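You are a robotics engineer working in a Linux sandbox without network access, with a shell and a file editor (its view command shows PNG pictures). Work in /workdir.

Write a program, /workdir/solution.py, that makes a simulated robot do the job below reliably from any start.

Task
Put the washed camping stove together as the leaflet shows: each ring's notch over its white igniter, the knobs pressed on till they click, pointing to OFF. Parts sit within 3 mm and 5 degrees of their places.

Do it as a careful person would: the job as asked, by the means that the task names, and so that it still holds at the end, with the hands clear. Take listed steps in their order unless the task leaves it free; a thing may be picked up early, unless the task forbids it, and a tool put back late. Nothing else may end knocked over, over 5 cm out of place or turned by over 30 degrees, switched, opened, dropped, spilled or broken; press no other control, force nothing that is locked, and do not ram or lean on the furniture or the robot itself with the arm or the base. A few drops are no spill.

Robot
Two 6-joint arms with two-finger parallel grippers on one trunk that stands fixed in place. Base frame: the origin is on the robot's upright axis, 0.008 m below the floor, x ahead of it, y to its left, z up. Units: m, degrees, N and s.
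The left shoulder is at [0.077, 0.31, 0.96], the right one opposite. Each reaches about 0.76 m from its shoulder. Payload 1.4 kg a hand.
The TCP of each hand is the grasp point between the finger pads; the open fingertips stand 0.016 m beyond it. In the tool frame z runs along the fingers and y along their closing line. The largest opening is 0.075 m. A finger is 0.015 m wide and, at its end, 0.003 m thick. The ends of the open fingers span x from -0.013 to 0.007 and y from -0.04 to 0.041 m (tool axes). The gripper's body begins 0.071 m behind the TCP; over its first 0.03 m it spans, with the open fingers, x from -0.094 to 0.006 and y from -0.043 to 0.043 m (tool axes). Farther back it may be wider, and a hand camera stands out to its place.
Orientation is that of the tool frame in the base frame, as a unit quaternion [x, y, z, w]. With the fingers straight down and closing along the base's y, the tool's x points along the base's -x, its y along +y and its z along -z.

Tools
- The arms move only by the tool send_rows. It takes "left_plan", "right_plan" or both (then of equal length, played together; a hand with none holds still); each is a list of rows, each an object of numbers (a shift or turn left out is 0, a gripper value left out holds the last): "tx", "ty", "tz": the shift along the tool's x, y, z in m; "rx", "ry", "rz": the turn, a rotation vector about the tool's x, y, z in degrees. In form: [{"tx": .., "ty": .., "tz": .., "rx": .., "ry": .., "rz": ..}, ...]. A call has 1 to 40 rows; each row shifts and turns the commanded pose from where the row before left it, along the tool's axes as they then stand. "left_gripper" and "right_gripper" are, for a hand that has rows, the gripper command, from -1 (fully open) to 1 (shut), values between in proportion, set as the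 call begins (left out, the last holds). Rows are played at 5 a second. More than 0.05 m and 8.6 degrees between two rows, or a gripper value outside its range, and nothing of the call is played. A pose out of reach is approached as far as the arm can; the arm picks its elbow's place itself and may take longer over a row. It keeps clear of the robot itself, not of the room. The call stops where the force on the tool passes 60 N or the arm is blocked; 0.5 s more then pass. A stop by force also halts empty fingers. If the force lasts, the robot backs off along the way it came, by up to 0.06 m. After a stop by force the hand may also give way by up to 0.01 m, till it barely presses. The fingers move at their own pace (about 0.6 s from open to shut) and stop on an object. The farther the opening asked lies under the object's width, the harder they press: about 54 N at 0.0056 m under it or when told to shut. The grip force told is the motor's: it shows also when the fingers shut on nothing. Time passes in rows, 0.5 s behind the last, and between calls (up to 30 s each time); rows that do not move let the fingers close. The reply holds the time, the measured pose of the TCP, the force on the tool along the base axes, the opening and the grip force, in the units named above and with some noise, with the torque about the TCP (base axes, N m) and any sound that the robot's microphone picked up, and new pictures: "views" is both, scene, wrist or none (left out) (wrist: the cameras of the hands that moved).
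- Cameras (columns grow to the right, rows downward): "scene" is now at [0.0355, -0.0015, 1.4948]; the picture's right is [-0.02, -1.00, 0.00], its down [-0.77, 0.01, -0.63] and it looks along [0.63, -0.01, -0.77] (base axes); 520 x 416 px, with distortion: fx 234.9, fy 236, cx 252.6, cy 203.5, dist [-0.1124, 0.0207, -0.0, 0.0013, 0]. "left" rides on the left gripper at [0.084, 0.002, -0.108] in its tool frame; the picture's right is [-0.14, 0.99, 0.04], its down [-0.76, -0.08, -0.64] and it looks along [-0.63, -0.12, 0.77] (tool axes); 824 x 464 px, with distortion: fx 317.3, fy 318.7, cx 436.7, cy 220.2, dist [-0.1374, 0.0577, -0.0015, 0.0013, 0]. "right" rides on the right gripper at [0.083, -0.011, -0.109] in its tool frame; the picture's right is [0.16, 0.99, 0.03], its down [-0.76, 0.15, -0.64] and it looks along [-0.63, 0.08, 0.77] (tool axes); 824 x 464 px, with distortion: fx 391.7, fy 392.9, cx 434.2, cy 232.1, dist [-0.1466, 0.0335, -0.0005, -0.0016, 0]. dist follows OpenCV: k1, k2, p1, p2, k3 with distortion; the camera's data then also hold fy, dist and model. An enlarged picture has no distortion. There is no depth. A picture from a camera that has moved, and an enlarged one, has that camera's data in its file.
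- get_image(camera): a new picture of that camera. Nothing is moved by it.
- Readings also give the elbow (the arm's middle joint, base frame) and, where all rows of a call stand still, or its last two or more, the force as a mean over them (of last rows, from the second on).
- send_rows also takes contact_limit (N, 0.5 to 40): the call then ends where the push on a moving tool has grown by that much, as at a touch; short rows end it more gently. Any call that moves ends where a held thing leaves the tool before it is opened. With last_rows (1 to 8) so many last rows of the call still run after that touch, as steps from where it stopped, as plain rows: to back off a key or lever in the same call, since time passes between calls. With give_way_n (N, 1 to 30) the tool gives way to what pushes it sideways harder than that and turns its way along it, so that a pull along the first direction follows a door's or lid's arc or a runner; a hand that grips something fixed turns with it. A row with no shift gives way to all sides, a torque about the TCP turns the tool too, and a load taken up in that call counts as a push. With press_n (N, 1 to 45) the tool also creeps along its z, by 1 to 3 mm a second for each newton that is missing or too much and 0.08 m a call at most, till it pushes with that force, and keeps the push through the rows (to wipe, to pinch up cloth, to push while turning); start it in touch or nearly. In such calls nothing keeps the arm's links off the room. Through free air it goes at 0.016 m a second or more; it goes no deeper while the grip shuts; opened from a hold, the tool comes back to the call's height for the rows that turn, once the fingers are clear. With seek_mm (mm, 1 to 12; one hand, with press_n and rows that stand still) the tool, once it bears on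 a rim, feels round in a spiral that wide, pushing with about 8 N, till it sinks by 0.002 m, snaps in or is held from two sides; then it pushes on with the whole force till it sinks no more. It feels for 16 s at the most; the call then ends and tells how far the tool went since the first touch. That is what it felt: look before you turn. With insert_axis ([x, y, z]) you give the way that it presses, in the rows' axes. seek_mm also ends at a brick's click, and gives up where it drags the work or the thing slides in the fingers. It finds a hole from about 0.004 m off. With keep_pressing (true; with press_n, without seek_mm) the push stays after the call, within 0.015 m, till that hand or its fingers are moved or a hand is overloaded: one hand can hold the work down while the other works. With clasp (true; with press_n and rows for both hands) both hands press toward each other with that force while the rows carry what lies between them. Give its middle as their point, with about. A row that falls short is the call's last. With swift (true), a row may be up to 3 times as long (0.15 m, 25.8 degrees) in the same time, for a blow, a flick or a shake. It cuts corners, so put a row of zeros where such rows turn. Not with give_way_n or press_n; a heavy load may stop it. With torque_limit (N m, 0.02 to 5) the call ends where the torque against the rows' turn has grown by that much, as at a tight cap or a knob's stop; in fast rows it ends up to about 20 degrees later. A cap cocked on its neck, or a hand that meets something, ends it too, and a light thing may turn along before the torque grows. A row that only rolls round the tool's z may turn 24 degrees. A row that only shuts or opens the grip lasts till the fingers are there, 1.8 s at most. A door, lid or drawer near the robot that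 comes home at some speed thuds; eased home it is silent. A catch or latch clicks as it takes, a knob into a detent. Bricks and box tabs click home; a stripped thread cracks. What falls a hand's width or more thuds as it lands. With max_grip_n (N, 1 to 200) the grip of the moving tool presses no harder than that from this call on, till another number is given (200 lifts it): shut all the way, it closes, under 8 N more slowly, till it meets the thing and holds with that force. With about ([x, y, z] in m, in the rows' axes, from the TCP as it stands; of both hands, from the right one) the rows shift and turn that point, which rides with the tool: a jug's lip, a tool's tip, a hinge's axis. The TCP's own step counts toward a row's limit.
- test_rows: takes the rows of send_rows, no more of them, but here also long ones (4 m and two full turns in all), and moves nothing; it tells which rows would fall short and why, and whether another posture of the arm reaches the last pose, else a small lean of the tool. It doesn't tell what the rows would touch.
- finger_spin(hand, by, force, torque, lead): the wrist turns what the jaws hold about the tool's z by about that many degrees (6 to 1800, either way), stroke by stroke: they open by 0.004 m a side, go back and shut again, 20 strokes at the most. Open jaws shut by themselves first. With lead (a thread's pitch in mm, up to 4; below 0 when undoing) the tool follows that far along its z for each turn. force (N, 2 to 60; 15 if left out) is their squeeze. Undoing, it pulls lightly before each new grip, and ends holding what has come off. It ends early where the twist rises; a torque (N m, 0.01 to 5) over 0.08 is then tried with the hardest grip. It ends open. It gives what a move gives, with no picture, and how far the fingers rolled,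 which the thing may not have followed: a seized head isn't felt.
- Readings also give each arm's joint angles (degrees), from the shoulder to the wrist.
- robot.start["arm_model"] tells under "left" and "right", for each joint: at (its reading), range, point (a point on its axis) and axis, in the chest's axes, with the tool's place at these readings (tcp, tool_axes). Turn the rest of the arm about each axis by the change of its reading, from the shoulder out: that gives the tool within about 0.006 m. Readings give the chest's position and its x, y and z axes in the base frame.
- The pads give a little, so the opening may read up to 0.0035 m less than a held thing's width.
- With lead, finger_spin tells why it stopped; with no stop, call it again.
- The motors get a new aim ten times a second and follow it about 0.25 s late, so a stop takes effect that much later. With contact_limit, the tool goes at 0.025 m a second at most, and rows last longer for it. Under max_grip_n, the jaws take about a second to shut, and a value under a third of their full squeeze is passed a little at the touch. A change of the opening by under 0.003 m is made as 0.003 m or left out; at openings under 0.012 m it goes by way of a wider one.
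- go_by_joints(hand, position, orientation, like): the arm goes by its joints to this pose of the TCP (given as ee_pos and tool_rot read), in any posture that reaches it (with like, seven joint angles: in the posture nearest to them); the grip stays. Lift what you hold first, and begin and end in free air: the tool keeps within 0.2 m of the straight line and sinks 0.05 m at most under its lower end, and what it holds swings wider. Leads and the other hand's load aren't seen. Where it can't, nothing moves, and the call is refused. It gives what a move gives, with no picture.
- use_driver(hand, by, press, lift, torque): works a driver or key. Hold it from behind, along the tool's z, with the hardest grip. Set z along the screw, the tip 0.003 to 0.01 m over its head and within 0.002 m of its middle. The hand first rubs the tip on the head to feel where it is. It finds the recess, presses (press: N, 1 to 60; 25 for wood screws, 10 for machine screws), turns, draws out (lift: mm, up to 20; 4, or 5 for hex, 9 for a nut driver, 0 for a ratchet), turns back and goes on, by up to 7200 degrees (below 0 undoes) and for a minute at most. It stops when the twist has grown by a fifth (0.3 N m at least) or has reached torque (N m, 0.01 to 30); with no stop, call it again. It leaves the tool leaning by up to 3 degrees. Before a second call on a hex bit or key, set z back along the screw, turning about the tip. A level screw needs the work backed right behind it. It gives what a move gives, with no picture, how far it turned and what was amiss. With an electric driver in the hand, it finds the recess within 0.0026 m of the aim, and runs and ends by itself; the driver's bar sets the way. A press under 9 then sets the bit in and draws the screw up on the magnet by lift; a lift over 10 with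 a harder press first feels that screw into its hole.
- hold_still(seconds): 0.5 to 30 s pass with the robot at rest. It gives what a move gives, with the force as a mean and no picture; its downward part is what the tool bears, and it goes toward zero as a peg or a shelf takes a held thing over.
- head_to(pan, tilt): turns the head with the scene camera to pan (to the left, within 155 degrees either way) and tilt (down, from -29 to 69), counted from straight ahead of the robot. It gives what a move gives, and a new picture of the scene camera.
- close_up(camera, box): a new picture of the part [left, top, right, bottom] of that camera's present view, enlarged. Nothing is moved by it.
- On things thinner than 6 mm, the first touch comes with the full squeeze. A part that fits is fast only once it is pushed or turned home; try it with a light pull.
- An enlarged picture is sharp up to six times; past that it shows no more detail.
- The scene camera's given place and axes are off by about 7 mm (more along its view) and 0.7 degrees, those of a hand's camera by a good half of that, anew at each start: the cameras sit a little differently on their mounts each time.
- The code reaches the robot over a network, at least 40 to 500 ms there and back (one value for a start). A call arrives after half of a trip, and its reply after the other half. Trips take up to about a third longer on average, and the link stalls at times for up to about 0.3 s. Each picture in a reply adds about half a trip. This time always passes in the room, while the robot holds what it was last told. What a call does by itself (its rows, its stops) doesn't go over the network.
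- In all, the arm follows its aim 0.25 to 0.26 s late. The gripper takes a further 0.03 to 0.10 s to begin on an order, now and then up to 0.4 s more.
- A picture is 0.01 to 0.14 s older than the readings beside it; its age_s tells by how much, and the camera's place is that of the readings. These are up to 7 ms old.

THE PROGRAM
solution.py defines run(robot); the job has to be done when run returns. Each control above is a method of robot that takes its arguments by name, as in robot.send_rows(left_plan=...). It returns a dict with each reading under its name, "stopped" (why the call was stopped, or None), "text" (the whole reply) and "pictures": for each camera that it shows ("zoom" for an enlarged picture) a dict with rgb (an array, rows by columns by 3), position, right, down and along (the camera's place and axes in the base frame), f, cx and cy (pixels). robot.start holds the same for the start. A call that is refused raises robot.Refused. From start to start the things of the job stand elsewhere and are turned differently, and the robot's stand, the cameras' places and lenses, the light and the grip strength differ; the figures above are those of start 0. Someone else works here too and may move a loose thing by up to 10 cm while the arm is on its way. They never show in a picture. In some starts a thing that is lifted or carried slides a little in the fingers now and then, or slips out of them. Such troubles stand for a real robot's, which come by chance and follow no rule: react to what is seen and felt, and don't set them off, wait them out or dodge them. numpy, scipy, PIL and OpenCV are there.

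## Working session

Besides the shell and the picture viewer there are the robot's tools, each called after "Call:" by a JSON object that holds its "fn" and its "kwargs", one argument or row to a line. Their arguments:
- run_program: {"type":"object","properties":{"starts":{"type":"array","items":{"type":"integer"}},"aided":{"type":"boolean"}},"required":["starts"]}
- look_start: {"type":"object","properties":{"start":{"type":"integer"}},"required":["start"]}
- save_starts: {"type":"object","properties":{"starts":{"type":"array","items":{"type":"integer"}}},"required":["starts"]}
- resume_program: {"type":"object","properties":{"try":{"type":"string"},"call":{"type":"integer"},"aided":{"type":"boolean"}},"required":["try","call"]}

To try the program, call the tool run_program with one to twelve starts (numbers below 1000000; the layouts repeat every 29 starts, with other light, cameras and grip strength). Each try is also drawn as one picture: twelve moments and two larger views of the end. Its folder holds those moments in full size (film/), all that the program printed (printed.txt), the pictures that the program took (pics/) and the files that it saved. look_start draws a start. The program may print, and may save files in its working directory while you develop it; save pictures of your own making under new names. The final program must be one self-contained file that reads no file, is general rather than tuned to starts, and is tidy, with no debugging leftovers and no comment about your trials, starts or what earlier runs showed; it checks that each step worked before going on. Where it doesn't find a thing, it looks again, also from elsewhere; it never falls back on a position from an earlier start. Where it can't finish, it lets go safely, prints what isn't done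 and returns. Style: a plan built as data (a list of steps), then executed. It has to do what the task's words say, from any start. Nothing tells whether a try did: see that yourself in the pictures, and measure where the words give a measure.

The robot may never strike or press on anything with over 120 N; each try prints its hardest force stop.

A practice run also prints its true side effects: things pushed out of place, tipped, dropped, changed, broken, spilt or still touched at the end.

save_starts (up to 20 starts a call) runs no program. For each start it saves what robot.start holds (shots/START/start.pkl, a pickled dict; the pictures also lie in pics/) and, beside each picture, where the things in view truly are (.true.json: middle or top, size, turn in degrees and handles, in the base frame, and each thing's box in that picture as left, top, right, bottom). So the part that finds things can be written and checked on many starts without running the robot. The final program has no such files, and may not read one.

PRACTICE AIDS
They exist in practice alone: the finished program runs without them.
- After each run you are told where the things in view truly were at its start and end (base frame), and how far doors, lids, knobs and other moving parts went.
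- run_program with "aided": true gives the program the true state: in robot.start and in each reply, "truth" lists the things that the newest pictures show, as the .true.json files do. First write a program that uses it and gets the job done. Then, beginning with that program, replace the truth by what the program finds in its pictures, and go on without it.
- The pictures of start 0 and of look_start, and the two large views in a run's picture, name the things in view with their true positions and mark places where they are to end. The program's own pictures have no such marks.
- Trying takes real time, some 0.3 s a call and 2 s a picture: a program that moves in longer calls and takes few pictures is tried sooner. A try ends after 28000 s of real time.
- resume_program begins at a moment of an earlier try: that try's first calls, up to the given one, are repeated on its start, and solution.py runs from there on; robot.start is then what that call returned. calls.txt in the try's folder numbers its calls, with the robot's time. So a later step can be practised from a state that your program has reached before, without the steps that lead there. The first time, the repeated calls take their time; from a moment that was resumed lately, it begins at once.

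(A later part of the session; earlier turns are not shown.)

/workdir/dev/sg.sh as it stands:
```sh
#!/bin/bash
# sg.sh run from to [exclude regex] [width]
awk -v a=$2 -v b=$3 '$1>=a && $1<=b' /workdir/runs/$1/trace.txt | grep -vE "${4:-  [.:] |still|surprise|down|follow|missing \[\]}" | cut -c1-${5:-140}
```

View /workdir/runs/035_start20/film.png

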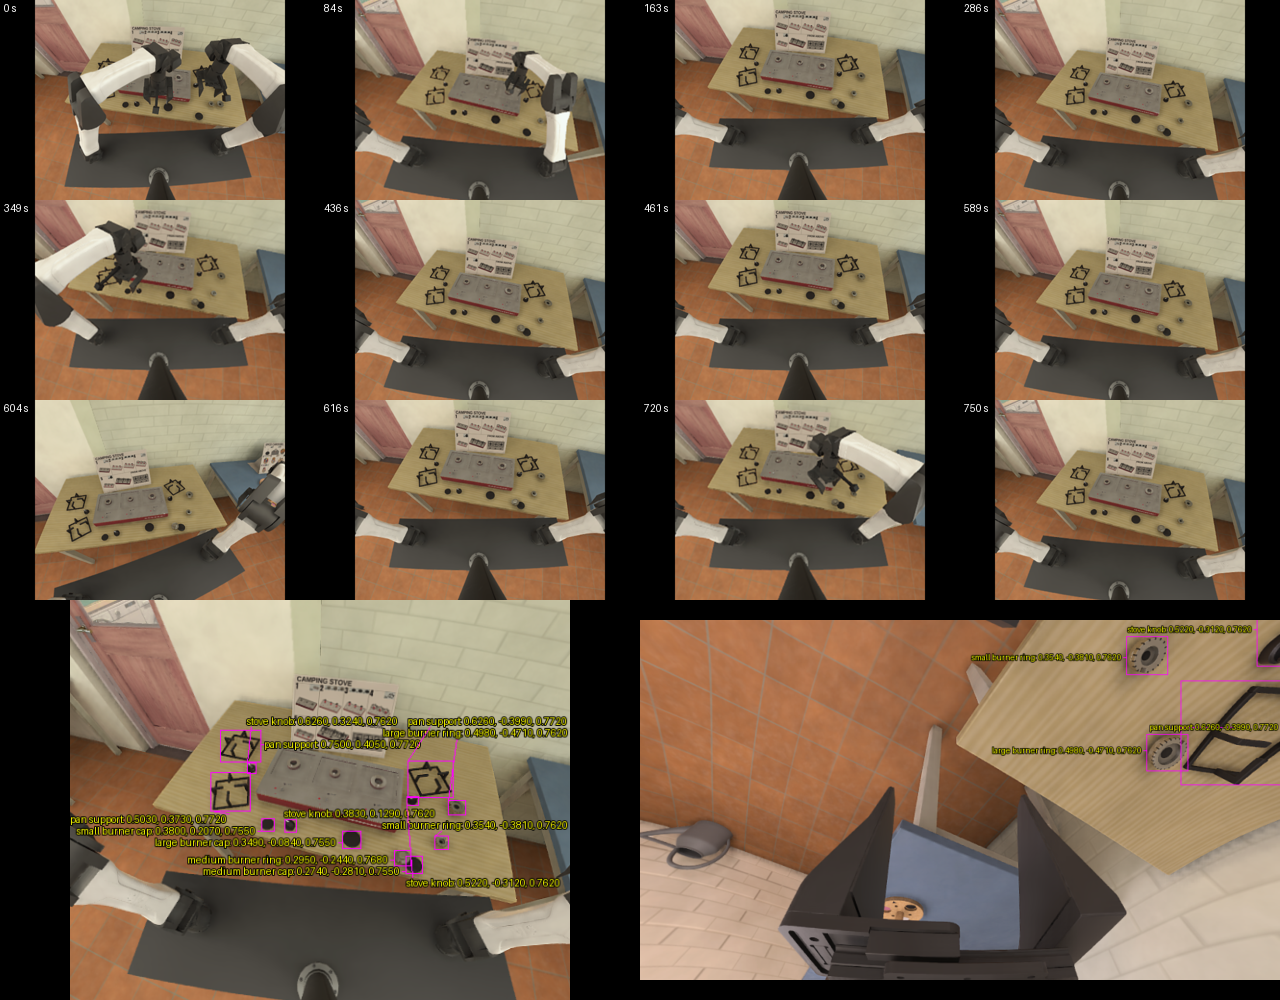

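```bash
cd /workdir && cat dev/harness.py; cat dev/lk.py dev/tt.py
```

```text
# exec'd after the sources: tracing, recording, replay
import traceback
TR=dict(out=None,truth={},n=0,job=None,moves=[],states={},looks=[],dir='.',pics=True,W=None)
def fmt(v):
    if isinstance(v,Fit): return f'[sh {v.share:.2f} q {v.quality:.2f} n {v.count}]'
    if isinstance(v,np.ndarray) and v.shape==(6,): return '('+' '.join(f'{x:.1f}' for x in show(v))+')'
    if isinstance(v,(float,np.floating)): return f'{v:.4g}'
    if isinstance(v,Arm): return v.name[0].upper()
    if isinstance(v,Leg): return f'{v.arm.name} lean {np.arccos(-v.grip.pose[2,2])/DEG:.0f} w {v.grip.width*1e3:.1f} open {v.grip.opening*1e3:.0f} head {np.arctan2(-v.grip.pose[0,1],v.grip.pose[1,1])/DEG:.0f} from {v.source[:2,3]} to {v.goal[:2,3]} last {v.last}'
    return str(v)
def say(*a): print(TR['n'],*map(fmt,a),file=TR['out'],flush=True)
def vs_truth(w,part,pose):
    if TR['W'] is None: return ''
    P=TR['W']@inv(w.stove)@pose;c=apply(P,[0,0,HEIGHT[part.kind]/2*w.mm])
    T=[t for t in TR['truth'] if t['name'].split()[-1]==part.kind]
    if not T: return ''
    t=min(T,key=lambda t:norm(t['centre']-c))
    return f"truth-est {((t['centre']-c)*1e3).round(1)} yaw {wrapped(t['yaw']-yaw_of(P)/DEG,360/SYMMETRY[part.kind]) if part.kind!='cap' else 0:.1f} tilt {t['tilt']}/{tilt_of(P)/DEG:.1f}"
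def snap(tag,view,items,screens):
    if TR['pics']: cv2.imwrite(f"{TR['dir']}/o{TR['n']:03d}_{tag}.jpg",overlay(view,items,screens=screens)[...,::-1])
def keep_state():
    j=TR['job'];strip=lambda o:{k:v for k,v in o.__dict__.items() if k not in('robot','views','details','arms','head')}
    TR['states'][TR['n']]=pickle.dumps((strip(j),strip(j.head),[strip(a) for a in j.arms],TR['W'],TR.get('s')))
def resumed_job(robot,at=None):
    d,n=at or open('/workdir/dev/resume.txt').read().split();S=pickle.load(open(glob.glob(f'/workdir/runs/{d}')[0]+'/states.pkl','rb'))
    a,b,c,TR['W'],TR['s']=pickle.loads(S[int(n)])
    def mk(C,d,**k): o=C.__new__(C);o.__dict__.update(d,**k);return o
    TR['job']=mk(Job,a,head=mk(Head,b,robot=robot,views=[],details=[]),arms=[mk(Arm,x,robot=robot) for x in c]);return TR['job']
def trace(tag,*a):
    if tag in('leg','survey','SETBACK','scale'): keep_state()
    if tag=='send':
        arm,n,opt,r=a;TR['moves'].append((TR['n'],arm.name,arm.command,arm.reading,str(arm.load),arm.force,list(opt)))
        snd=[l for l in r['text'].splitlines() if 'sound' in l.lower() or 'hear' in l.lower()]
        say('  .',arm,n,'lag',offset(arm.reading,arm.command),'F',arm.force.round(0),'w',arm.width,opt or '',r['stopped'] or '',snd or '')
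    elif tag=='stove':
        say(tag,*a[:3])
        if a[1].share<.8 or TR.get('all'): snap(tag,a[3][0],[(TR['job'].world.shape(),a[1].pose)],a[4])
    elif tag=='scale':
        say(tag,a[0].world.scale,TR.get('s'))
    elif tag=='survey':
        w=a[0].world
        for p in w.parts: say('  :',str(p),p.pose[:3,3],p.bay,vs_truth(w,p,p.pose))
        say('missing',[str(p) for p in a[0].missing])
    elif tag in('spot','hold'):
        job,arm,part,r,views=a;w=job.world
        say(tag,str(part),r,'moved',offset(part.pose if tag=='spot' else arm.pose@arm.hold,r.pose),vs_truth(w,part,r.pose))
        snap(tag,views[-1],[(w.shape(part),r.pose)],[arm.fingers()])
        TR['looks'].append(dict(n=TR['n'],tag=tag,kind=part.kind,size=part.size,view={k:v for k,v in views[-1].__dict__.items() if k not in('rgb','cache')},pose=r.pose,guess=part.pose,truth=TR['truth'],W=TR['W'],stove=w.stove,scale=w.scale,sizes=w.sizes,tool=arm.pose,width=arm.width,parts=[(p.kind,p.size,p.pose,p.bay) for p in w.parts if p is not part]))
    else: say(tag,*a)
def heed(o):
    if o.get('truth'):
        TR['truth']=o['truth'];W,s=true_stove(o['truth'])
        if W is not None and TR['W'] is None: TR['W'],TR['s']=W,s
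class Rec:
    def __init__(s,r): s.r=r;s.start=r.start;s.Refused=r.Refused;s.log=[('start',{},r.start)];heed(r.start)
    def __getattr__(s,n):
        def g(**k):
            TR['n']+=1;o=getattr(s.r,n)(**k);heed(o)
            s.log.append((n,k,{**o,'pictures':{c:{a:b for a,b in p.items() if a!='rgb'} for c,p in o.get('pictures',{}).items()}}));return o
        return g
def pic_files(d,log):
    fs=sorted(glob.glob(d+'/pics/*.png'),key=lambda f:int(os.path.basename(f).split('_')[0]));fs=[f for f in fs if not os.path.basename(f).startswith('000_')]
    idx=[i for i,l in enumerate(log) if i and l[2].get('pictures')]
    fs=fs[-len(idx):]
    return dict(zip(idx,fs))
class Replay:
    class Refused(Exception): pass
    def __init__(s,d,stop=10**9):
        s.d=d;s.log=pickle.load(open(d+'/log.pkl','rb'));s.start=s.log[0][2];s.stop=stop;heed(s.start)
        s.files=pic_files(d,s.log)
    def __getattr__(s,n):
        def g(**k):
            i=TR['n']+1;L=s.log
            if i>=min(len(L),s.stop): raise KeyboardInterrupt(f'replay ends at {i} {n}')
            sc=lambda j:0<j<len(L) and L[j][0]=='close_up' and L[j][1]['camera']=='scene'
            if n=='close_up' and k['camera']=='scene':
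                lo=hi=i if sc(i) else i-1
                while sc(lo-1): lo-=1
                while sc(hi+1): hi+=1
                i=min(range(lo,hi+1),key=lambda j:norm(np.subtract(L[j][1]['box'],k['box'])));TR['n']=max(TR['n'],i)
            else:
                while sc(i): i+=1
                if n=='send_rows' and L[i][0]!=n: i-=1
                while n!='send_rows' and L[i][0]=='send_rows': i+=1
                if L[i][0]!=n: raise KeyboardInterrupt(f'replay ends at {i} {n}')
                TR['n']=i
            o=s.log[i][2];heed(o)
            return {**o,'pictures':{c:{**p,'rgb':np.array(PIL.Image.open(s.files[i]).convert('RGB'))} for c,p in o['pictures'].items()}}
        return g
_init=Job.__init__
def _keep(s,r):
    if r.start['time_s']>0: s.__dict__=resumed_job(r).__dict__
    else: _init(s,r)
    TR['job']=s
Job.__init__=_keep
def dev_run(robot,main=None):
    r=Rec(robot);TR['out']=open('trace.txt','w');t=time.process_time()
    try: (main or run)(r)
    except Exception: e=traceback.format_exc();say(e);print(e[-300:])
    pickle.dump(r.log,open('log.pkl','wb'));pickle.dump(TR['moves'],open('moves.pkl','wb'));pickle.dump(TR['looks'],open('looks.pkl','wb'));pickle.dump(TR['states'],open('states.pkl','wb'));print('cpu',round(time.process_time()-t))

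def looks(pattern,want=lambda l:True):
    for d in sorted(glob.glob(f'/workdir/runs/{pattern}*')):
        if not os.path.exists(d+'/looks.pkl'): continue
        F=pic_files(d,pickle.load(open(d+'/log.pkl','rb')))
        for l in pickle.load(open(d+'/looks.pkl','rb')):
            if want(l):
                v=View.__new__(View);v.__dict__=dict(l['view'],rgb=np.array(PIL.Image.open(F[l['n']]).convert('RGB')),cache={});l['view']=v;l['run']=os.path.basename(d)
                l['world']=World(l['stove'],l['scale'],l['sizes'],[Part(*p) for p in l['parts']]);l['part']=Part(l['kind'],l['size'],l['guess']);l['fingers']=(finger_shape(round(l['width'],3)),l['tool'])
                yield l

def state(run,n=None):
    S=pickle.load(open(glob.glob(f'/workdir/runs/{run}')[0]+'/states.pkl','rb'));n=sorted(S)[1] if n is None else n
    return resumed_job(None,(run,n))
import builtins
def print(*a,**k):
    if 'file' in k or not TR['out'] or not any(str(a[0]).startswith(s.name) for s in PLAN): builtins.print(*a,**k)
def crop_look(l,pose=None,w=170,h=110):
    v=l['view'];pose=l['pose'] if pose is None else pose
    im=overlay(v,[(l['world'].shape(l['part']),pose)],screens=[l['fingers']]);c=np.clip(v.project(l['guess'][:3,3]).astype(int),[w,h],v.size-[w,h])
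    im=cv2.resize(im,(2*w,2*h),interpolation=cv2.INTER_AREA) if v.focal[0]>500 or l['kind']=='support' else im[c[1]-h:c[1]+h,c[0]-w:c[0]+w].copy()
    cv2.putText(im,f"{l['run'][9:]}/{l['n']}",(2,14),0,.5,(0,0,255));return im
def head_look(run,n,job):
    """the head look that ended at or before call n"""
    d=glob.glob(f'/workdir/runs/{run}')[0];L=pickle.load(open(d+'/log.pkl','rb'));F=pic_files(d,L)
    i=max(k for k in range(n+1) if L[k][0]=='get_image' and L[k][1]['camera']=='scene');V=[]
    while i<len(L) and (not V or L[i][0]=='close_up'):
        p=list(L[i][2]['pictures'].values())[0];v=View({**p,'rgb':np.array(PIL.Image.open(F[i]).convert('RGB'))});v.pose=v.told@job.head.tilt_error;V.append(v);i+=1
    k=Look.__new__(Look);k.whole,k.tiles,k.details=V[0],V[1:4],V[4:];k.truth=next((L[q][2]['truth'] for q in range(i-len(V),-1,-1) if len(L[q][2].get('truth') or [])>=13),None)
    k.enlarged=lambda px,z:k.tiles[int(np.clip(px[0]//174,0,2))];return k
# lk.py run start:n,n start:n  -> v/a.png crops of looks
from lib import *
ims=[]
for a in sys.argv[2:]:
    st,ns=a.split(':');ns=list(map(int,ns.split(',')))
    ims+=[crop_look(l) for l in looks(f'{sys.argv[1]}_start{st}',lambda l:l['n'] in ns) if l['run'].endswith('start'+st)]
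mont(ims,'/workdir/v/a.png',3)
# tt.py run regex : truth changes over time
import pickle,sys,re,numpy as np,glob
L=pickle.load(open(glob.glob(f'/workdir/runs/{sys.argv[1]}')[0]+'/log.pkl','rb'));a,b=map(int,sys.argv[3:5]) if len(sys.argv)>3 else (0,10**6)
last={}
for i,l in enumerate(L):
    for t in l[2].get('truth') or []:
        if re.search(sys.argv[2],t['name']):
            v=np.r_[np.array(t['centre'])*1e3,t['yaw'],t['tilt']];S=last.setdefault(t['name'],[])
            if not any(abs(v-u).max()<(float(sys.argv[5]) if len(sys.argv)>5 else 1.5) for u in S[-(3 if 'burner' not in t['name'] else 1):]):
                S.append(v)
                if a<=i<=b: print(i,l[0],t['name'],v.round(1))
```

```bash
cd /workdir && dev/sg.sh 035_start0 395 560 "" 170 | head -120
```

```text
396 stove L [sh 0.89 q 0.75 n 235] (0.4 0.5 -0.2 -0.0 0.1 0.0)
397 spot small cap [sh 0.99 q 0.78 n 67] moved (2.8 -0.4 -0.0 0.1 0.1 -0.0) truth-est [-1.3  0.4 -1.6] yaw 0.0 tilt 0/0.1
397 seated small cap (2.8 -0.4 -0.0 0.1 0.1 -0.0) False
397 margin 0.003
397 leg small cap 1 left lean 50 w 40.4 open 52 head -0 from [0.67 0.05] to [0.67 0.06] last True
399 stove L [sh 0.96 q 0.82 n 223] (0.0 0.1 0.0 -0.0 0.0 0.0)
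400 spot small cap [sh 0.97 q 0.76 n 66] moved (0.2 -0.0 -0.0 0.0 0.0 -0.0) truth-est [-1.5  0.4 -1.6] yaw 0.0 tilt 0/0.2
402 stove L [sh 0.98 q 0.83 n 175] (-0.6 0.2 0.2 0.0 -0.0 0.0)
403 spot small cap [sh 0.98 q 0.72 n 63] moved (-1.4 0.4 0.6 0.1 0.6 0.0) truth-est [-0.1  0.1 -2.2] yaw 0.0 tilt 0/0.7
409 width 0.0394 0.0404
413 stove L [sh 0.97 q 0.82 n 159] (-0.3 -0.6 -0.1 -0.0 -0.0 -0.0)
414 hold small cap [sh 0.87 q 0.64 n 54] moved (0.6 -0.1 0.8 -0.3 -0.6 -0.0) truth-est [ 0.3 -0.2 -1.9] yaw 0.0 tilt 1/0.9
416 stove L [sh 0.99 q 0.82 n 164] (-0.1 -0.2 0.0 -0.0 0.0 -0.1)
417 hold small cap [sh 0.84 q 0.61 n 52] moved (0.5 -0.2 -0.1 -0.0 -0.1 0.0) truth-est [-0.   0.1 -2.3] yaw 0.0 tilt 1/0.9
424 stove L [sh 0.98 q 0.82 n 188] (0.1 -0.0 -0.1 0.0 -0.0 0.0)
425 hold small cap [sh 0.78 q 0.49 n 48] moved (-0.1 -0.0 -0.2 0.4 0.7 -0.0) truth-est [-0.6  0.7 -1.3] yaw 0.0 tilt 0/0.7
429 stove L [sh 0.98 q 0.82 n 194] (-0.1 -0.0 0.3 0.0 -0.0 -0.0)
430 hold small cap [sh 0.79 q 0.45 n 49] moved (0.2 -0.1 -0.0 0.1 0.0 -0.0) truth-est [-0.3  0.7 -1.9] yaw 0.0 tilt 1/0.1
438 seek (2.7 -0.8 1.9 -0.7 -2.0 -0.0)
441 hold small cap [sh 0.87 q 0.38 n 39] moved (0.2 0.0 -0.1 0.1 -0.3 0.0) truth-est [-1.2 -0.5 -1.8] yaw 0.0 tilt 4/3.1
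441 foot 0.003331 (2.9 -0.7 2.3 -0.8 -2.7 -0.1)
446 stove L [sh 0.88 q 0.75 n 230] (0.5 0.6 -0.2 -0.0 0.0 0.0)
447 spot small cap [sh 0.98 q 0.76 n 51] moved (3.8 -1.3 -0.2 0.0 -0.1 -0.0) truth-est [-2.3  0.3 -1.5] yaw 0.0 tilt 0/0.1
447 seated small cap (3.8 -1.3 -0.2 0.0 -0.1 -0.0) False
447 margin 0.003
447 leg small cap 1 left lean 55 w 40.4 open 52 head -0 from [0.68 0.05] to [0.67 0.06] last True
449 stove L [sh 0.96 q 0.82 n 225] (0.2 0.4 0.3 -0.0 0.1 -0.0)
450 spot small cap [sh 0.95 q 0.76 n 52] moved (-0.3 0.2 0.1 -0.0 0.1 -0.0) truth-est [-2.   0.1 -1.6] yaw 0.0 tilt 0/0.0
452 stove L [sh 0.98 q 0.82 n 166] (-0.3 -0.3 0.1 0.0 -0.0 -0.0)
453 spot small cap [sh 0.84 q 0.49 n 48] moved (-1.1 0.3 0.6 0.6 0.9 -0.0) truth-est [-1.  -0.1 -2.2] yaw 0.0 tilt 0/1.1
459 width 0.0393 0.0404
463 stove L [sh 0.99 q 0.84 n 161] (-0.3 -0.3 -0.0 -0.0 -0.0 0.0)
464 hold small cap [sh 0.78 q 0.59 n 42] moved (0.3 -0.1 0.6 -0.2 -0.3 -0.0) truth-est [-0.4  0.1 -2. ] yaw 0.0 tilt 1/0.2
466 stove L [sh 0.98 q 0.83 n 161] (-0.2 0.0 -0.4 0.0 0.0 0.0)
467 hold small cap [sh 0.78 q 0.58 n 42] moved (0.1 -0.1 -0.0 -0.0 -0.1 -0.0) truth-est [-1.3  0.3 -2.4] yaw 0.0 tilt 2/0.9
475 stove L [sh 0.96 q 0.79 n 195] (-0.1 0.3 0.1 0.0 -0.0 -0.0)
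476 hold small cap [sh 0.67 q 0.55 n 43] moved (-0.2 0.1 0.3 -0.5 -0.9 -0.0) truth-est [-1.   0.2 -2.7] yaw 0.0 tilt 1/1.0
481 stove L [sh 0.97 q 0.81 n 183] (0.0 -0.2 0.7 -0.0 -0.0 -0.0)
482 hold small cap [sh 0.59 q 0.48 n 37] moved (-0.1 0.0 0.1 -0.3 -0.5 -0.0) truth-est [-0.4  0.6 -3. ] yaw 0.0 tilt 1/0.6
491 seek (2.7 -0.7 2.9 -1.4 -1.9 -0.4)
494 hold small cap [sh 0.67 q 0.48 n 29] moved (0.0 -0.1 0.8 -1.5 -3.2 -0.0) truth-est [-0.9 -0.  -3.7] yaw 0.0 tilt 2/6.5
494 foot 0.005416 (3.0 -0.3 3.1 -3.0 -5.8 -0.3)
496 stove L [sh 0.98 q 0.82 n 174] (-0.4 -0.1 -0.2 -0.0 -0.0 -0.0)
497 hold small cap [sh 0.52 q 0.42 n 33] moved (-0.6 0.4 -0.4 1.0 2.2 -0.0) truth-est [ 0.1 -0.1 -2.9] yaw 0.0 tilt 5/2.5
501 stove L [sh 0.99 q 0.83 n 183] (0.1 0.4 -0.2 0.0 0.0 -0.0)
502 hold small cap [sh 0.40 q 0.31 n 17] moved (0.2 -0.1 2.4 2.1 5.0 0.0) truth-est [-0.4  0.5 -4.8] yaw 0.0 tilt 5/5.7
509 seek (2.8 -0.3 2.9 -1.1 -2.9 0.1)
512 hold small cap [sh 0.62 q 0.32 n 27] moved (-0.3 0.3 -0.9 1.8 3.5 0.0) truth-est [ 0.1 -0.7 -2.5] yaw 0.0 tilt 1/0.7
512 foot 0.004034 (2.8 0.4 2.8 -1.1 -3.3 0.3)
514 stove L [sh 0.98 q 0.83 n 173] (-0.3 -0.2 0.2 -0.0 -0.0 0.0)
515 hold small cap [sh 0.57 q 0.49 n 36] moved (5.3 -2.1 -3.9 3.4 7.4 0.1) truth-est [-6.2  3.   0.9] yaw 0.0 tilt 4/7.8
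520 hold small cap [sh 0.64 q 0.55 n 35] moved (-0.3 -0.2 -0.4 1.1 2.5 -0.1) truth-est [-6.   3.1 -0.2] yaw 0.0 tilt 4/2.5
524 hold small cap [sh 0.48 q 0.43 n 30] moved (0.7 -0.5 0.6 -1.5 -2.7 -0.0) truth-est [-6.8  3.  -1.4] yaw 0.0 tilt 7/3.3
531 seek (4.6 0.5 7.4 -1.0 -2.3 0.5)
534 hold small cap [sh 0.54 q 0.34 n 32] moved (-0.5 0.1 0.5 1.0 1.4 -0.1) truth-est [-6.7  1.9 -1.2] yaw 0.0 tilt 9/1.4
534 foot 0.008137 (2.8 1.1 7.1 -1.1 -2.7 0.6)
536 stove L [sh 0.99 q 0.80 n 177] (0.2 -0.4 -0.3 0.0 0.0 -0.0)
537 hold small cap [sh 0.78 q 0.58 n 48] moved (0.3 0.1 1.7 0.6 0.5 0.0) truth-est [-6.5  2.9 -2. ] yaw 0.0 tilt 6/0.7
537 SETBACK the small cap does not go into its place
540 stove L [sh 0.98 q 0.82 n 159] (-0.1 -0.1 -0.0 0.0 -0.0 0.0)
560 lead small cap [ 0.17 -0.78  0.75] [sh 0.23 q 0.21 n 15]
```

```bash
cd /workdir/dev && python tt.py 035_start0 "small burner" 380 600 1; python tt.py 035_start20 "medium burner" 0 200 1
```

```text
381 send_rows small burner cap [677.  62. 852.  98.   0.]
382 send_rows small burner cap [676.  63. 842.  98.   1.]
383 send_rows small burner cap [676.  63. 838.  98.   0.]
384 send_rows small burner cap [675.  63. 829.  98.   1.]
385 get_image small burner cap [675.  63. 830.  98.   1.]
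387 send_rows small burner cap [675.  62. 827.  98.   1.]
388 send_rows small burner cap [675.  62. 825.  98.   1.]
389 send_rows small burner cap [675.  62. 824.  98.   1.]
392 send_rows small burner cap [676.  62. 824.  98.   1.]
393 send_rows small burner cap [676.  62. 823.  98.   0.]
409 send_rows small burner cap [677.  62. 824.  98.   0.]
410 send_rows small burner ring [676.  62. 812. -97.   1.]
410 send_rows small burner cap [677.  62. 826.  98.   0.]
411 send_rows small burner ring [676.  62. 812. -97.   0.]
411 send_rows small burner cap [678.  62. 847.  98.   0.]
412 send_rows small burner cap [681.  60. 855.  98.   1.]
415 send_rows small burner cap [679.  61. 853.  98.   1.]
418 send_rows small burner cap [675.  63. 846.  98.   0.]
419 send_rows small burner cap [674.  63. 843.  98.   0.]
420 send_rows small burner cap [675.  62. 839.  98.   1.]
421 send_rows small burner cap [674.  63. 830.  98.   0.]
422 send_rows small burner cap [675.  63. 833.  98.   0.]
426 send_rows small burner ring [675.  63. 812. -97.   0.]
426 send_rows small burner cap [674.  63. 828.  98.   1.]
427 send_rows small burner cap [672.  63. 829.  98.   1.]
428 send_rows small burner cap [674.  63. 832.  98.   1.]
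433 send_rows small burner cap [674.  62. 829.  98.   1.]
434 send_rows small burner cap [676.  62. 830.  98.   2.]
435 send_rows small burner ring [675.  62. 812. -97.   0.]
435 send_rows small burner cap [675.  62. 824.  98.   2.]
436 send_rows small burner ring [676.  62. 812. -97.   0.]
436 send_rows small burner cap [676.  62. 824.  98.   2.]
437 send_rows small burner cap [676.  62. 824.  98.   3.]
438 send_rows small burner ring [676.  61. 812. -95.   0.]
438 send_rows small burner cap [677.  61. 824.  98.   3.]
439 send_rows small burner cap [676.  61. 825.  98.   4.]
442 send_rows small burner cap [677.  61. 825.  98.   4.]
443 send_rows small burner cap [676.  61. 823.  98.   0.]
459 send_rows small burner ring [676.  62. 812. -95.   0.]
459 send_rows small burner cap [677.  62. 824.  98.   0.]
460 send_rows small burner ring [676.  62. 812. -94.   0.]
460 send_rows small burner cap [677.  61. 825.  98.   0.]
461 send_rows small burner cap [677.  61. 847.  98.   0.]
462 send_rows small burner cap [680.  60. 854.  98.   1.]
465 send_rows small burner cap [677.  61. 853.  98.   2.]
468 send_rows small burner cap [675.  62. 849.  97.   1.]
469 send_rows small burner cap [675.  63. 847.  97.   1.]
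470 send_rows small burner cap [673.  65. 839.  98.   1.]
471 send_rows small burner cap [673.  65. 830.  98.   0.]
472 send_rows small burner cap [675.  63. 833.  98.   1.]
474 send_rows small burner cap [673.  63. 829.  98.   1.]
477 send_rows small burner cap [673.  63. 831.  97.   0.]
478 send_rows small burner cap [675.  62. 837.  97.   0.]
479 send_rows small burner cap [676.  62. 834.  97.   0.]
480 send_rows small burner cap [675.  63. 833.  98.   1.]
483 send_rows small burner cap [673.  63. 831.  98.   1.]
484 send_rows small burner cap [674.  62. 830.  98.   1.]
485 send_rows small burner cap [674.  62. 829.  98.   1.]
486 send_rows small burner ring [675.  62. 812. -95.   0.]
486 send_rows small burner cap [674.  62. 827.  98.   1.]
487 send_rows small burner cap [675.  62. 824.  97.   1.]
488 send_rows small burner ring [676.  62. 812. -95.   1.]
488 send_rows small burner cap [676.  61. 824.  97.   1.]
489 send_rows small burner ring [676.  61. 812. -95.   0.]
489 send_rows small burner cap [676.  61. 823.  97.   0.]
490 send_rows small burner cap [676.  61. 824.  97.   1.]
491 send_rows small burner ring [676.  62. 812. -94.   0.]
491 send_rows small burner cap [677.  62. 824.  97.   1.]
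492 send_rows small burner ring [676.  62. 812. -94.   1.]
492 send_rows small burner cap [676.  62. 824.  97.   2.]
495 send_rows small burner ring [676.  62. 812. -94.   0.]
495 send_rows small burner cap [675.  65. 850.  98.   5.]
498 send_rows small burner cap [677.  64. 847.  97.   4.]
499 send_rows small burner cap [674.  63. 837.  97.   5.]
500 send_rows small burner cap [674.  63. 832.  97.   5.]
502 close_up small burner cap [674.  63. 830.  97.   5.]
503 send_rows small burner cap [674.  63. 829.  97.   5.]
504 send_rows small burner cap [675.  62. 828.  97.   5.]
505 send_rows small burner cap [675.  62. 825.  97.   4.]
506 send_rows small burner ring [676.  62. 813. -94.   4.]
506 send_rows small burner cap [677.  61. 825.  97.   4.]
507 send_rows small burner ring [676.  62. 813. -94.   3.]
507 send_rows small burner cap [677.  61. 824.  97.   3.]
508 send_rows small burner ring [676.  62. 812. -94.   1.]
508 send_rows small burner cap [677.  61. 824.  97.   2.]
509 send_rows small burner ring [676.  62. 812. -92.   2.]
509 send_rows small burner cap [677.  62. 824.  98.   2.]
510 send_rows small burner ring [676.  62. 812. -92.   1.]
510 send_rows small burner cap [677.  62. 824.  98.   1.]
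513 send_rows small burner ring [675.  62. 812. -93.   0.]
513 send_rows small burner cap [675.  63. 850.  97.   4.]
516 send_rows small burner cap [666.  66. 835.  97.   2.]
517 send_rows small burner cap [667.  65. 833.  97.   4.]
518 send_rows small burner cap [668.  65. 834.  97.   4.]
521 send_rows small burner cap [670.  63. 834.  97.   6.]
522 send_rows small burner cap [668.  65. 833.  97.   7.]
526 send_rows small burner cap [669.  65. 834.  97.   7.]
527 send_rows small burner cap [670.  65. 834.  97.   7.]
528 send_rows small burner cap [669.  65. 831.  97.   7.]
529 send_rows small burner cap [669.  65. 830.  97.   8.]
530 send_rows small burner cap [670.  65. 830.  97.   8.]
531 send_rows small burner ring [676.  62. 812. -93.   0.]
531 send_rows small burner cap [672.  64. 830.  97.   9.]
532 send_rows small burner cap [670.  65. 831.  97.   9.]
535 send_rows small burner cap [669.  65. 848.  97.   6.]
538 send_rows small burner cap [670.  65. 873.  97.   7.]
539 send_rows small burner cap [674.  64. 860.  97.   7.]
541 send_rows small burner cap [670.  65. 850.  97.   7.]
542 send_rows small burner cap [671.  65. 843.  97.   7.]
543 send_rows small burner cap [671.  65. 836.  97.   7.]
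544 send_rows small burner cap [672.  64. 830.  97.   7.]
545 send_rows small burner ring [675.  62. 812. -93.   0.]
545 send_rows small burner cap [674.  63. 829.  97.   9.]
546 send_rows small burner cap [674.  63. 826.  97.   9.]
547 send_rows small burner cap [673.  63. 829.  97.  10.]
549 send_rows small burner ring [676.  62. 812. -93.   0.]
549 send_rows small burner cap [676.  61. 823.  96.   0.]
0 start medium burner ring [ 349. -444.  762.  -10.    0.]
0 start medium burner cap [ 274. -281.  755.   24.    0.]
63 send_rows medium burner ring [ 348. -444.  762.  -11.    0.]
64 send_rows medium burner ring [ 345. -442.  764.  -11.    1.]
65 send_rows medium burner ring [ 347. -443.  789.  -11.    1.]
69 send_rows medium burner ring [ 295. -244.  768.   63.  164.]
```

```bash
cd /workdir && dev/sg.sh 035_start3 540 730 "  [.:] |still|surprise|down|follow|missing \[\]|stove|margin" 150 | head -70; cd dev; python tt.py 035_start3 "small burner cap" 545 575 3
```

```text
540 spot small cap [sh 0.69 q 0.48 n 30] moved (3.2 -1.6 -1.4 -0.6 0.3 -0.0) truth-est [-43.9  15.2   0.3] yaw 0.0 tilt 0/0.6
546 width 0.043 0.04413
551 hold small cap [sh 0.96 q 0.74 n 55] moved (0.1 -0.1 0.1 -0.1 0.5 -0.0) truth-est [-42.3  14.4  -1.5] yaw 0.0 tilt 0/0.5
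552 SETBACK the left arm stopped in row 5 (left hand): the held thing left the tool; the commanded pose is now the measured one
563 lead small cap [0.49 0.11 0.74] [sh 0.95 q 0.92 n 63]
563 lead knob [0.46 0.07 0.74] [sh 1.00 q 0.95 n 67]
563 leg small cap 1 left lean 40 w 44.1 open 56 head -0 from [0.49 0.11] to [0.67 0.21] last True
566 spot small cap [sh 0.95 q 0.83 n 55] moved (3.6 1.9 -4.1 -0.2 0.3 0.0) truth-est [-35.   14.9   3.6] yaw 0.0 tilt 180/0.5
569 spot small cap [sh 0.83 q 0.71 n 39] moved (-0.5 -0.3 0.5 0.2 0.4 -0.0) truth-est [-34.6  15.2   3.1] yaw 0.0 tilt 180/0.9
575 width 0.0427 0.04413
580 hold small cap [sh 0.71 q 0.58 n 41] moved (0.9 0.5 -0.4 -0.2 -0.1 0.0) truth-est [-35.   14.9   3.4] yaw 0.0 tilt 180/0.9
583 hold small cap [sh 0.63 q 0.56 n 34] moved (0.6 0.0 -0.2 -0.1 -0.6 0.0) truth-est [-23.7  -1.1   3.2] yaw 0.0 tilt 178/1.3
591 hold small cap [sh 0.65 q 0.56 n 36] moved (0.2 -0.1 -0.1 -0.1 0.0 0.0) truth-est [-23.6  -0.6   4.2] yaw 0.0 tilt 179/0.6
601 hold small cap [sh 0.70 q 0.58 n 31] moved (0.3 -0.1 -0.1 -0.0 0.2 0.0) truth-est [-24.2  -1.6   3.8] yaw 0.0 tilt 178/1.4
601 foot 0.00234 (3.1 -1.1 1.8 -0.7 -1.2 0.2)
607 spot small cap [sh 1.00 q 0.89 n 71] moved (0.7 -0.6 1.9 0.1 0.5 0.0) truth-est [-22.9  -1.8   2.8] yaw 0.0 tilt 180/0.5
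607 seated small cap (0.7 -0.6 1.9 0.1 0.5 0.0) False
607 leg small cap 1 left lean 40 w 44.1 open 56 head -0 from [0.67 0.21] to [0.67 0.21] last True
610 spot small cap [sh 1.00 q 0.89 n 71] moved (-0.0 0.0 -0.0 0.0 0.0 -0.0) truth-est [-22.9  -1.8   2.8] yaw 0.0 tilt 180/0.5
613 spot small cap [sh 0.90 q 0.79 n 64] moved (-0.2 -0.1 -0.0 -0.0 0.0 0.0) truth-est [-22.8  -1.7   2.8] yaw 0.0 tilt 180/0.5
618 width 0.043 0.04413
623 hold small cap [sh 0.67 q 0.56 n 40] moved (0.8 -0.1 0.0 0.1 0.0 0.0) truth-est [-22.7  -1.6   3.4] yaw 0.0 tilt 180/0.6
626 hold small cap [sh 0.69 q 0.57 n 41] moved (0.6 0.0 -0.1 -0.1 -0.1 -0.0) truth-est [-23.1  -1.7   3.4] yaw 0.0 tilt 179/0.4
632 hold small cap [sh 0.71 q 0.60 n 40] moved (0.6 -0.2 -0.1 0.0 -0.1 -0.0) truth-est [-23.3  -1.7   3.5] yaw 0.0 tilt 179/0.3
639 hold small cap [sh 0.68 q 0.56 n 27] moved (-0.2 -0.2 -0.0 0.3 -0.4 0.0) truth-est [-23.4  -1.2   3.4] yaw 0.0 tilt 178/1.4
639 foot 0.002757 (3.4 -0.5 2.2 -0.1 -1.4 0.1)
645 spot small cap [sh 0.94 q 0.85 n 67] moved (2.1 0.2 1.9 0.2 0.5 0.0) truth-est [-22.2  -1.7   2.7] yaw 0.0 tilt 180/0.5
645 seated small cap (2.1 0.2 1.9 0.2 0.5 0.0) False
645 leg small cap 1 left lean 45 w 44.1 open 56 head -0 from [0.67 0.21] to [0.67 0.21] last True
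648 spot small cap [sh 0.99 q 0.89 n 69] moved (0.1 0.0 0.2 0.0 0.1 0.0) truth-est [-22.3  -1.8   2.5] yaw 0.0 tilt 180/0.6
651 spot small cap [sh 0.78 q 0.68 n 55] moved (-0.3 -0.1 -0.2 0.1 0.1 -0.0) truth-est [-22.   -1.7   2.8] yaw 0.0 tilt 180/0.7
656 width 0.043 0.04413
661 hold small cap [sh 0.55 q 0.45 n 34] moved (0.7 0.2 -0.4 0.1 0.0 -0.1) truth-est [-21.8  -2.4   3. ] yaw 0.0 tilt 179/0.3
664 hold small cap [sh 0.54 q 0.44 n 33] moved (0.7 0.2 -0.4 0.1 0.0 -0.1) truth-est [-22.   -1.5   3.2] yaw 0.0 tilt 179/0.3
670 hold small cap [sh 0.57 q 0.42 n 35] moved (0.5 0.2 -0.3 0.2 0.1 -0.0) truth-est [-22.8  -1.4   2.7] yaw 0.0 tilt 179/0.6
675 seek (2.7 -0.0 2.9 0.1 -1.2 0.5)
678 hold small cap [sh 0.64 q 0.47 n 30] moved (0.3 0.3 -0.3 0.2 0.4 -0.1) truth-est [-22.3  -2.    3.1] yaw 0.0 tilt 178/1.2
678 foot 0.003019 (2.1 -2.5 2.6 0.2 -1.2 0.2)
684 spot small cap [sh 0.89 q 0.80 n 62] moved (1.6 -2.6 2.2 -0.2 0.6 0.0) truth-est [-23.   -1.9   2.5] yaw 0.0 tilt 180/0.6
684 seated small cap (1.6 -2.6 2.2 -0.2 0.6 0.0) False
684 leg small cap 1 left lean 50 w 44.1 open 56 head -0 from [0.67 0.21] to [0.67 0.21] last True
687 spot small cap [sh 0.88 q 0.80 n 62] moved (0.6 -0.1 0.1 0.1 -0.1 -0.0) truth-est [-23.5  -1.8   2.4] yaw 0.0 tilt 180/0.5
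690 spot small cap [sh 0.80 q 0.65 n 51] moved (-0.8 -0.0 -0.3 0.4 0.5 -0.0) truth-est [-22.8  -1.7   2.7] yaw 0.0 tilt 180/1.1
697 width 0.043 0.04413
702 hold small cap [sh 0.44 q 0.34 n 25] moved (-0.0 0.0 -0.9 0.4 0.7 -0.0) truth-est [-22.2  -1.    3.2] yaw 0.0 tilt 180/1.3
705 hold small cap [sh 0.43 q 0.33 n 28] moved (0.2 -0.0 -0.8 0.4 0.6 0.0) truth-est [-23.1  -2.    3.4] yaw 0.0 tilt 179/0.1
711 hold small cap [sh 0.51 q 0.39 n 28] moved (0.0 -0.1 -0.9 0.5 0.7 -0.0) truth-est [-22.2  -1.4   3.7] yaw 0.0 tilt 179/0.7
718 seek (1.9 0.2 3.5 0.0 -1.7 0.5)
721 hold small cap [sh 0.68 q 0.50 n 23] moved (-0.0 0.3 -0.9 0.4 1.2 0.0) truth-est [-23.1  -3.4   3. ] yaw 0.0 tilt 177/0.9
721 foot 0.003006 (2.1 -0.1 2.7 0.3 -0.8 0.4)
727 spot small cap [sh 0.99 q 0.90 n 67] moved (1.6 -1.9 1.6 -0.0 0.6 0.0) truth-est [-22.9  -1.6   3.1] yaw 0.0 tilt 180/0.6
727 seated small cap (1.6 -1.9 1.6 -0.0 0.6 0.0) True
547 send_rows small burner cap [ 494.   39.  741. -129.    0.]
548 send_rows small burner cap [ 496.   38.  761. -129.    1.]
549 send_rows small burner cap [ 498.   36.  765. -129.    0.]
552 send_rows small burner cap [ 486.  107.  738. -127.  176.]
553 send_rows small burner cap [ 486.  107.  737. -120.  180.]
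575 send_rows small burner cap [ 488.  104.  737. -120.  180.]
```

```bash
cd /workdir && dev/sg.sh 035_start3 1090 1180 "  [:] |still|surprise|missing \[\]|margin" 150 | head -110
```

```text
1090   . L 2 lag (-0.8 2.8 -4.7 0.1 0.2 -0.3) F [ 2. -1.  0.] w 0.0247   
1090 down (1.4 -0.9 10.9 -0.0 -0.1 0.1) 0.004716
1091   . L 2 lag (-0.9 2.6 -5.2 -0.0 0.0 -0.3) F [-1. -0.  0.] w 0.0247   
1091 down (0.0 0.2 1.4 0.1 0.1 0.1) 0.005216
1092   . L 1 lag (0.1 1.8 -3.3 -0.1 -0.2 -0.2) F [-5.  3.  0.] w 0.0247   
1092 down (-1.1 0.8 -2.5 0.2 0.3 -0.0) 0.003316
1093   . L 1 lag (-1.0 1.9 -4.0 0.0 0.1 -0.3) F [ 2. -1.  2.] w 0.0118 {'left_gripper': 1.0}  
1093 width 0.0118 0.01261
1094   . L 3 lag (1.6 -0.9 3.7 -0.4 -0.5 0.1) F [-1.  0. -0.] w 0.0118   
1095   . L 4 lag (2.0 -1.4 7.6 -0.7 -0.9 0.1) F [-0.  0. -1.] w 0.0118   
1096   . L 2 lag (-0.0 -0.2 3.5 -0.4 -0.5 -0.0) F [ 5. -4. -1.] w 0.0118   
1097 stove L [sh 0.00 q 0.00 n 0] (0.0 -0.0 -0.0 0.0 -0.0 -0.0)
1098 hold knob [sh 1.00 q 0.89 n 74] moved (0.1 0.0 -0.4 -0.7 -0.1 0.1) truth-est [-50.9  16.1  -1.7] yaw -5.4 tilt 0/0.4
1099   . L 20 lag (2.2 4.9 -2.4 0.1 -0.1 0.4) F [-2.  2. -1.] w 0.0118   
1100 stove L [sh 0.93 q 0.79 n 91] (-0.3 0.7 1.3 -0.2 -0.0 -0.1)
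1101 hold knob [sh 0.92 q 0.74 n 68] moved (0.2 0.0 -0.1 0.1 -0.2 0.1) truth-est [-41.3   9.1  -2.2] yaw -5.8 tilt 1/0.6
1102   . L 2 lag (1.2 3.1 -1.6 0.1 0.0 0.1) F [ 5. -3. -0.] w 0.0118   
1103   . L 2 lag (0.4 2.5 -4.3 0.1 0.3 -0.2) F [ 0. -1. -0.] w 0.0118   
1104   . L 1 lag (0.3 1.3 -4.8 -0.2 0.3 -0.2) F [ 4. -3.  0.] w 0.0118   
1105   . L 1 lag (1.3 1.2 -2.7 -0.3 -0.1 0.0) F [-1.  1. -1.] w 0.0118   
1106   . L 1 lag (-0.5 1.8 -3.7 -0.0 0.2 0.1) F [ 3. -2. -1.] w 0.0118   
1107   . L 1 lag (1.0 1.9 -1.1 -0.1 -0.2 0.1) F [-2.  2.  0.] w 0.0118   
1108   . L 1 lag (0.9 1.6 0.5 -0.1 -0.4 0.1) F [1. 0. 0.] w 0.0118   
1109 stove L [sh 0.88 q 0.75 n 73] (-0.8 -0.4 -0.4 0.1 0.0 -0.0)
1110 hold knob [sh 0.89 q 0.78 n 66] moved (-0.1 -0.0 0.1 -0.1 -0.0 0.0) truth-est [-39.9   9.   -1.7] yaw -5.1 tilt 1/0.3
1111   . L 1 lag (1.4 1.3 1.5 0.1 -0.6 0.0) F [ 1. -1.  0.] w 0.0118   
1112   . L 1 lag (2.3 1.2 4.6 0.2 -0.8 0.0) F [-1. -0. -1.] w 0.0118   
1113   . L 1 lag (2.3 1.0 4.8 -0.2 -0.7 -0.0) F [-1.  1.  0.] w 0.0118   
1114   . L 1 lag (1.8 0.1 4.8 -0.6 -0.5 -0.2) F [-1.  1. -0.] w 0.0118   
1115   . L 1 lag (2.3 1.5 4.6 -0.4 -0.6 0.1) F [-3.  2. -1.] w 0.0118   
1116   . L 1 lag (-0.1 1.3 0.7 0.0 -0.4 0.1) F [ 2. -2. -0.] w 0.0118   
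1117   . L 1 lag (0.5 2.0 1.2 -0.2 -0.4 0.2) F [ 0. -1. -0.] w 0.0118   
1118   . L 1 lag (0.7 1.6 1.8 -0.5 -0.4 0.2) F [-0.  0. -0.] w 0.0118   
1119   . L 1 lag (0.6 1.1 1.2 -0.5 -0.3 0.0) F [ 0. -1. -0.] w 0.0118   
1119 down (0.1 0.7 12.1 0.3 -0.1 0.2) 0.0008247
1120   . L 1 lag (1.5 1.0 0.4 -0.4 -0.3 -0.1) F [0. 1. 0.] w 0.0118   
1120 down (-0.9 0.1 9.9 0.2 -0.1 0.3) 0.00162
1121   . L 1 lag (0.9 1.4 -1.0 -0.3 -0.3 0.1) F [-2.  2. -0.] w 0.0118   
1121 down (0.3 -1.0 8.3 0.1 -0.1 0.1) 0.00303
1122   . L 1 lag (0.5 1.8 -3.4 -0.3 -0.2 -0.0) F [ 0. -0.  0.] w 0.0118   
1122 down (0.3 -0.8 7.9 0.1 -0.2 0.1) 0.005433
1123   . L 1 lag (0.4 2.4 -2.9 -0.3 -0.2 -0.0) F [ 1.  0. -1.] w 0.0118   
1123 down (0.1 -0.6 4.3 0.1 -0.2 0.1) 0.00493
1124   . L 1 lag (-0.4 2.6 -3.4 -0.3 0.1 -0.0) F [ 0. -2.  3.] w 0.0118   
1124 down (0.6 -0.5 1.9 0.1 -0.5 0.1) 0.005439
1125   . L 1 lag (-1.2 2.6 -5.2 -0.2 0.2 -0.1) F [ 1. -2.  2.] w 0.0118   
1125 down (0.6 -0.6 1.8 0.0 -0.6 0.1) 0.007244
1126   . L 1 lag (-1.9 2.5 -7.2 0.1 0.6 -0.1) F [ 2. -2.  3.] w 0.0118   
1126 down (0.7 0.0 1.9 -0.3 -1.0 0.1) 0.009261
1127 stove L [sh 0.98 q 0.83 n 48] (-0.9 -0.4 0.1 0.0 0.0 -0.0)
1128 hold knob [sh 0.97 q 0.84 n 72] moved (-0.3 -0.0 0.1 -0.1 0.8 0.0) truth-est [-39.3   8.6  -1.2] yaw -5.2 tilt 0/0.4
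1128 foot 0.00142 (0.5 0.0 1.3 -0.3 -0.2 0.2)
1129   . L 3 lag (-28.8 15.6 -43.2 3.3 8.1 -0.3) F [ 1. -1.  7.] w 0.0118   
1129 press 8 [ 1.1 -0.9  7.2] []
1130   . L 3 lag (-53.9 25.8 -71.1 5.8 14.0 -0.9) F [-2.  2. 12.] w 0.0118   
1130 press 14 [-2.5  1.5 12.3] []
1131   . L 3 lag (-81.3 37.6 -96.9 7.9 20.0 -1.0) F [-1.  1. 18.] w 0.0118   
1131 press 20 [-0.8  0.9 17.7] []
1132   . L 2 lag (-101.5 46.7 -113.4 9.6 24.8 -0.9) F [ 1.  0. 24.] w 0.0118   
1132 press 25 [ 0.9  0.1 24.2] []
1133   . L 2 lag (-122.8 56.5 -124.3 11.2 29.5 -1.0) F [ 2. -1. 28.] w 0.0118   
1133 press 30 [ 2.1 -1.1 28.3] []
1134   . L 2 lag (-142.2 66.0 -139.2 12.7 33.3 -0.7) F [ 2. -0. 33.] w 0.0118   
1134 press 34 [ 2.3 -0.4 32.9] []
1135   . L 2 lag (-169.9 75.8 -163.9 14.6 40.6 -1.1) F [-2.  3.  3.] w 0.0118  stopped in row 2 (left hand): the arm was blocked; the commanded pose i
1135 SETBACK the left arm stopped in row 2 (left hand): the arm was blocked; the commanded pose is now the measured one
1136   . L 6 lag (1.2 0.1 29.7 -0.5 -1.8 0.1) F [-0.  1. -9.] w 0.0118   
1137   . L 21 lag (4.5 -46.3 -32.2 -7.6 -6.9 -14.2) F [-1.  8. 15.] w 0.0262   
1138 stove L [sh 0.00 q 0.00 n 0] (0.0 -0.0 -0.0 0.0 -0.0 -0.0)
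1139   . L 3 lag (0.2 -4.2 -0.7 -1.4 -2.1 -4.7) F [-5.  3.  3.] w 0.0238   
1140   . L 1 lag (2.2 -4.6 0.2 -1.2 -1.4 -0.9) F [-6.  4.  3.] w 0.0338 {'left_gripper': 0.08799999999999997}  
1141   . L 5 lag (8.0 -4.8 15.8 -1.7 -2.5 0.2) F [ 0.  0. -1.] w 0.0338   
1142   . L 45 lag (-71.7 -4.4 10.4 -1.9 -1.2 16.9) F [2. 2. 2.] w 0.0338   
1143   . L 45 lag (-7.8 -0.9 -11.0 -1.1 -3.0 0.9) F [-0. -0. -0.] w 0.0338   
1147 follow [sh 0.62 q 0.54 n 149] (36.8 -166.1 0.0 -0.0 0.0 -47.8)
1149 lead knob [ 0.17 -0.49  0.74] [sh 0.21 q 0.19 n 14]
1150 lead knob [0.2  0.8  0.74] [sh 0.16 q 0.12 n 10]
1151 lead knob [ 0.8  -0.89  0.74] [sh 0.41 q 0.31 n 23]
1152 lead knob [ 0.33 -0.21  0.74] [sh 0.22 q 0.10 n 15]
1153 lead knob [0.17 0.5  0.74] [sh 0.25 q 0.19 n 17]
1154 lead knob [ 0.36 -0.35  0.74] [sh 0.19 q 0.11 n 13]
1154 lead knob [0.25 0.85 0.74] [sh 0.30 q 0.22 n 18]
1154 lead knob [0.16 0.82 0.74] [sh 0.18 q 0.09 n 11]
1154 lead knob [ 0.5  -0.02  0.8 ] [sh 0.94 q 0.89 n 65]
1154 leg knob 2 left lean 27 w 12.6 open 25 head 90 from [ 0.5  -0.02] to [ 0.5  -0.02] last True
1155   . L 45 lag (342.4 -560.6 -173.2 4.7 -31.3 -106.0) F [ 0. -1.  0.] w 0.0247 {'left_gripper': 0.3437645517662363}  
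1156   . L 45 lag (291.0 -551.2 -158.4 5.5 -28.6 -100.9) F [0. 0. 1.] w 0.0247 {'left_gripper': 0.3437645517662363}  
1157 stove L [sh 0.00 q 0.00 n 0] (-0.0 0.0 -0.0 0.0 0.0 0.0)
1157 spot knob [sh 0.00 q 0.00 n 0] moved (-498.7 20.9 -803.0 -0.0 0.0 129.4) truth-est [205.1 339.4 802.1] yaw 177.6 tilt 0/0.0
1157 SETBACK the knob is not where it was
1158   . L 33 lag (16.8 14.4 -15.6 0.6 -1.4 -4.4) F [-0.  1.  0.] w 0.0247   
1159   . L 1 lag (17.1 14.2 -15.6 0.6 -1.5 -4.8) F [ 1. -0.  0.] w 0.0329 {'left_gripper': 0.128}  
1160   . L 7 lag (1.8 0.3 28.6 -0.4 0.4 -0.3) F [-1. -2. -1.] w 0.0329   
1164 follow [sh 0.94 q 0.80 n 55] (-1.2 1.2 -0.0 0.0 0.0 0.3)
1164 leg knob 2 left lean 27 w 12.6 open 25 head 90 from [ 0.5  -0.02] to [ 0.5  -0.02] last True
1165   . L 42 lag (-7.1 -17.8 23.8 -1.8 0.5 -2.1) F [-1.  3.  1.] w 0.0245 {'left_gripper': 0.3437645517662363}  
1166   . L 42 lag (-7.1 -17.9 23.5 -1.7 0.5 -2.0) F [-1.  4.  2.] w 0.0247 {'left_gripper': 0.3437645517662363}  
1167 stove L [sh 0.97 q 0.79 n 87] (0.6 2.0 1.5 -0.0 -0.1 -0.1)
1168 spot knob [sh 1.00 q 0.87 n 53] moved (-0.1 -0.1 0.1 0.3 -0.2 0.5) truth-est [-4.8 76.5 -1. ] yaw -55.0 tilt 0/0.3
1169   . L 6 lag (-12.6 -18.2 23.4 -1.7 1.8 -2.2) F [ 0.  4. -1.] w 0.0245   
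1170 stove L [sh 0.93 q 0.79 n 78] (-0.3 0.4 0.2 0.0 0.0 -0.1)
1171 spot knob [sh 1.00 q 0.88 n 56] moved (-0.1 0.1 0.1 -0.1 0.2 -2.0) truth-est [-4.7 76.5 -1.1] yaw -53.1 tilt 0/0.2
1172   . L 4 lag (-24.7 -34.2 34.1 -4.5 3.5 -3.9) F [ 2.  6. -4.] w 0.0242   
1172 SETBACK something holds the left hand back
1173   . L 3 lag (-7.8 -2.2 9.1 0.3 2.0 -0.8) F [-1. -0.  6.] w 0.0247   
1174   . L 1 lag (-10.4 -5.7 7.6 -0.2 2.4 -1.0) F [-2.  3.  0.] w 0.0317 {'left_gripper': 0.1413333333333333}  
1175   . L 7 lag (-0.0 -2.3 29.1 -0.1 -0.1 -0.3) F [-2. -0.  0.] w 0.0317   
1176   . L 45 lag (-34.9 -4.8 43.9 -2.2 0.4 7.3) F [ 0. -1. -1.] w 0.0317   
1177   . L 45 lag (4.3 2.4 27.5 -0.6 0.0 -0.4) F [ 1. -0. -0.] w 0.0317   
```

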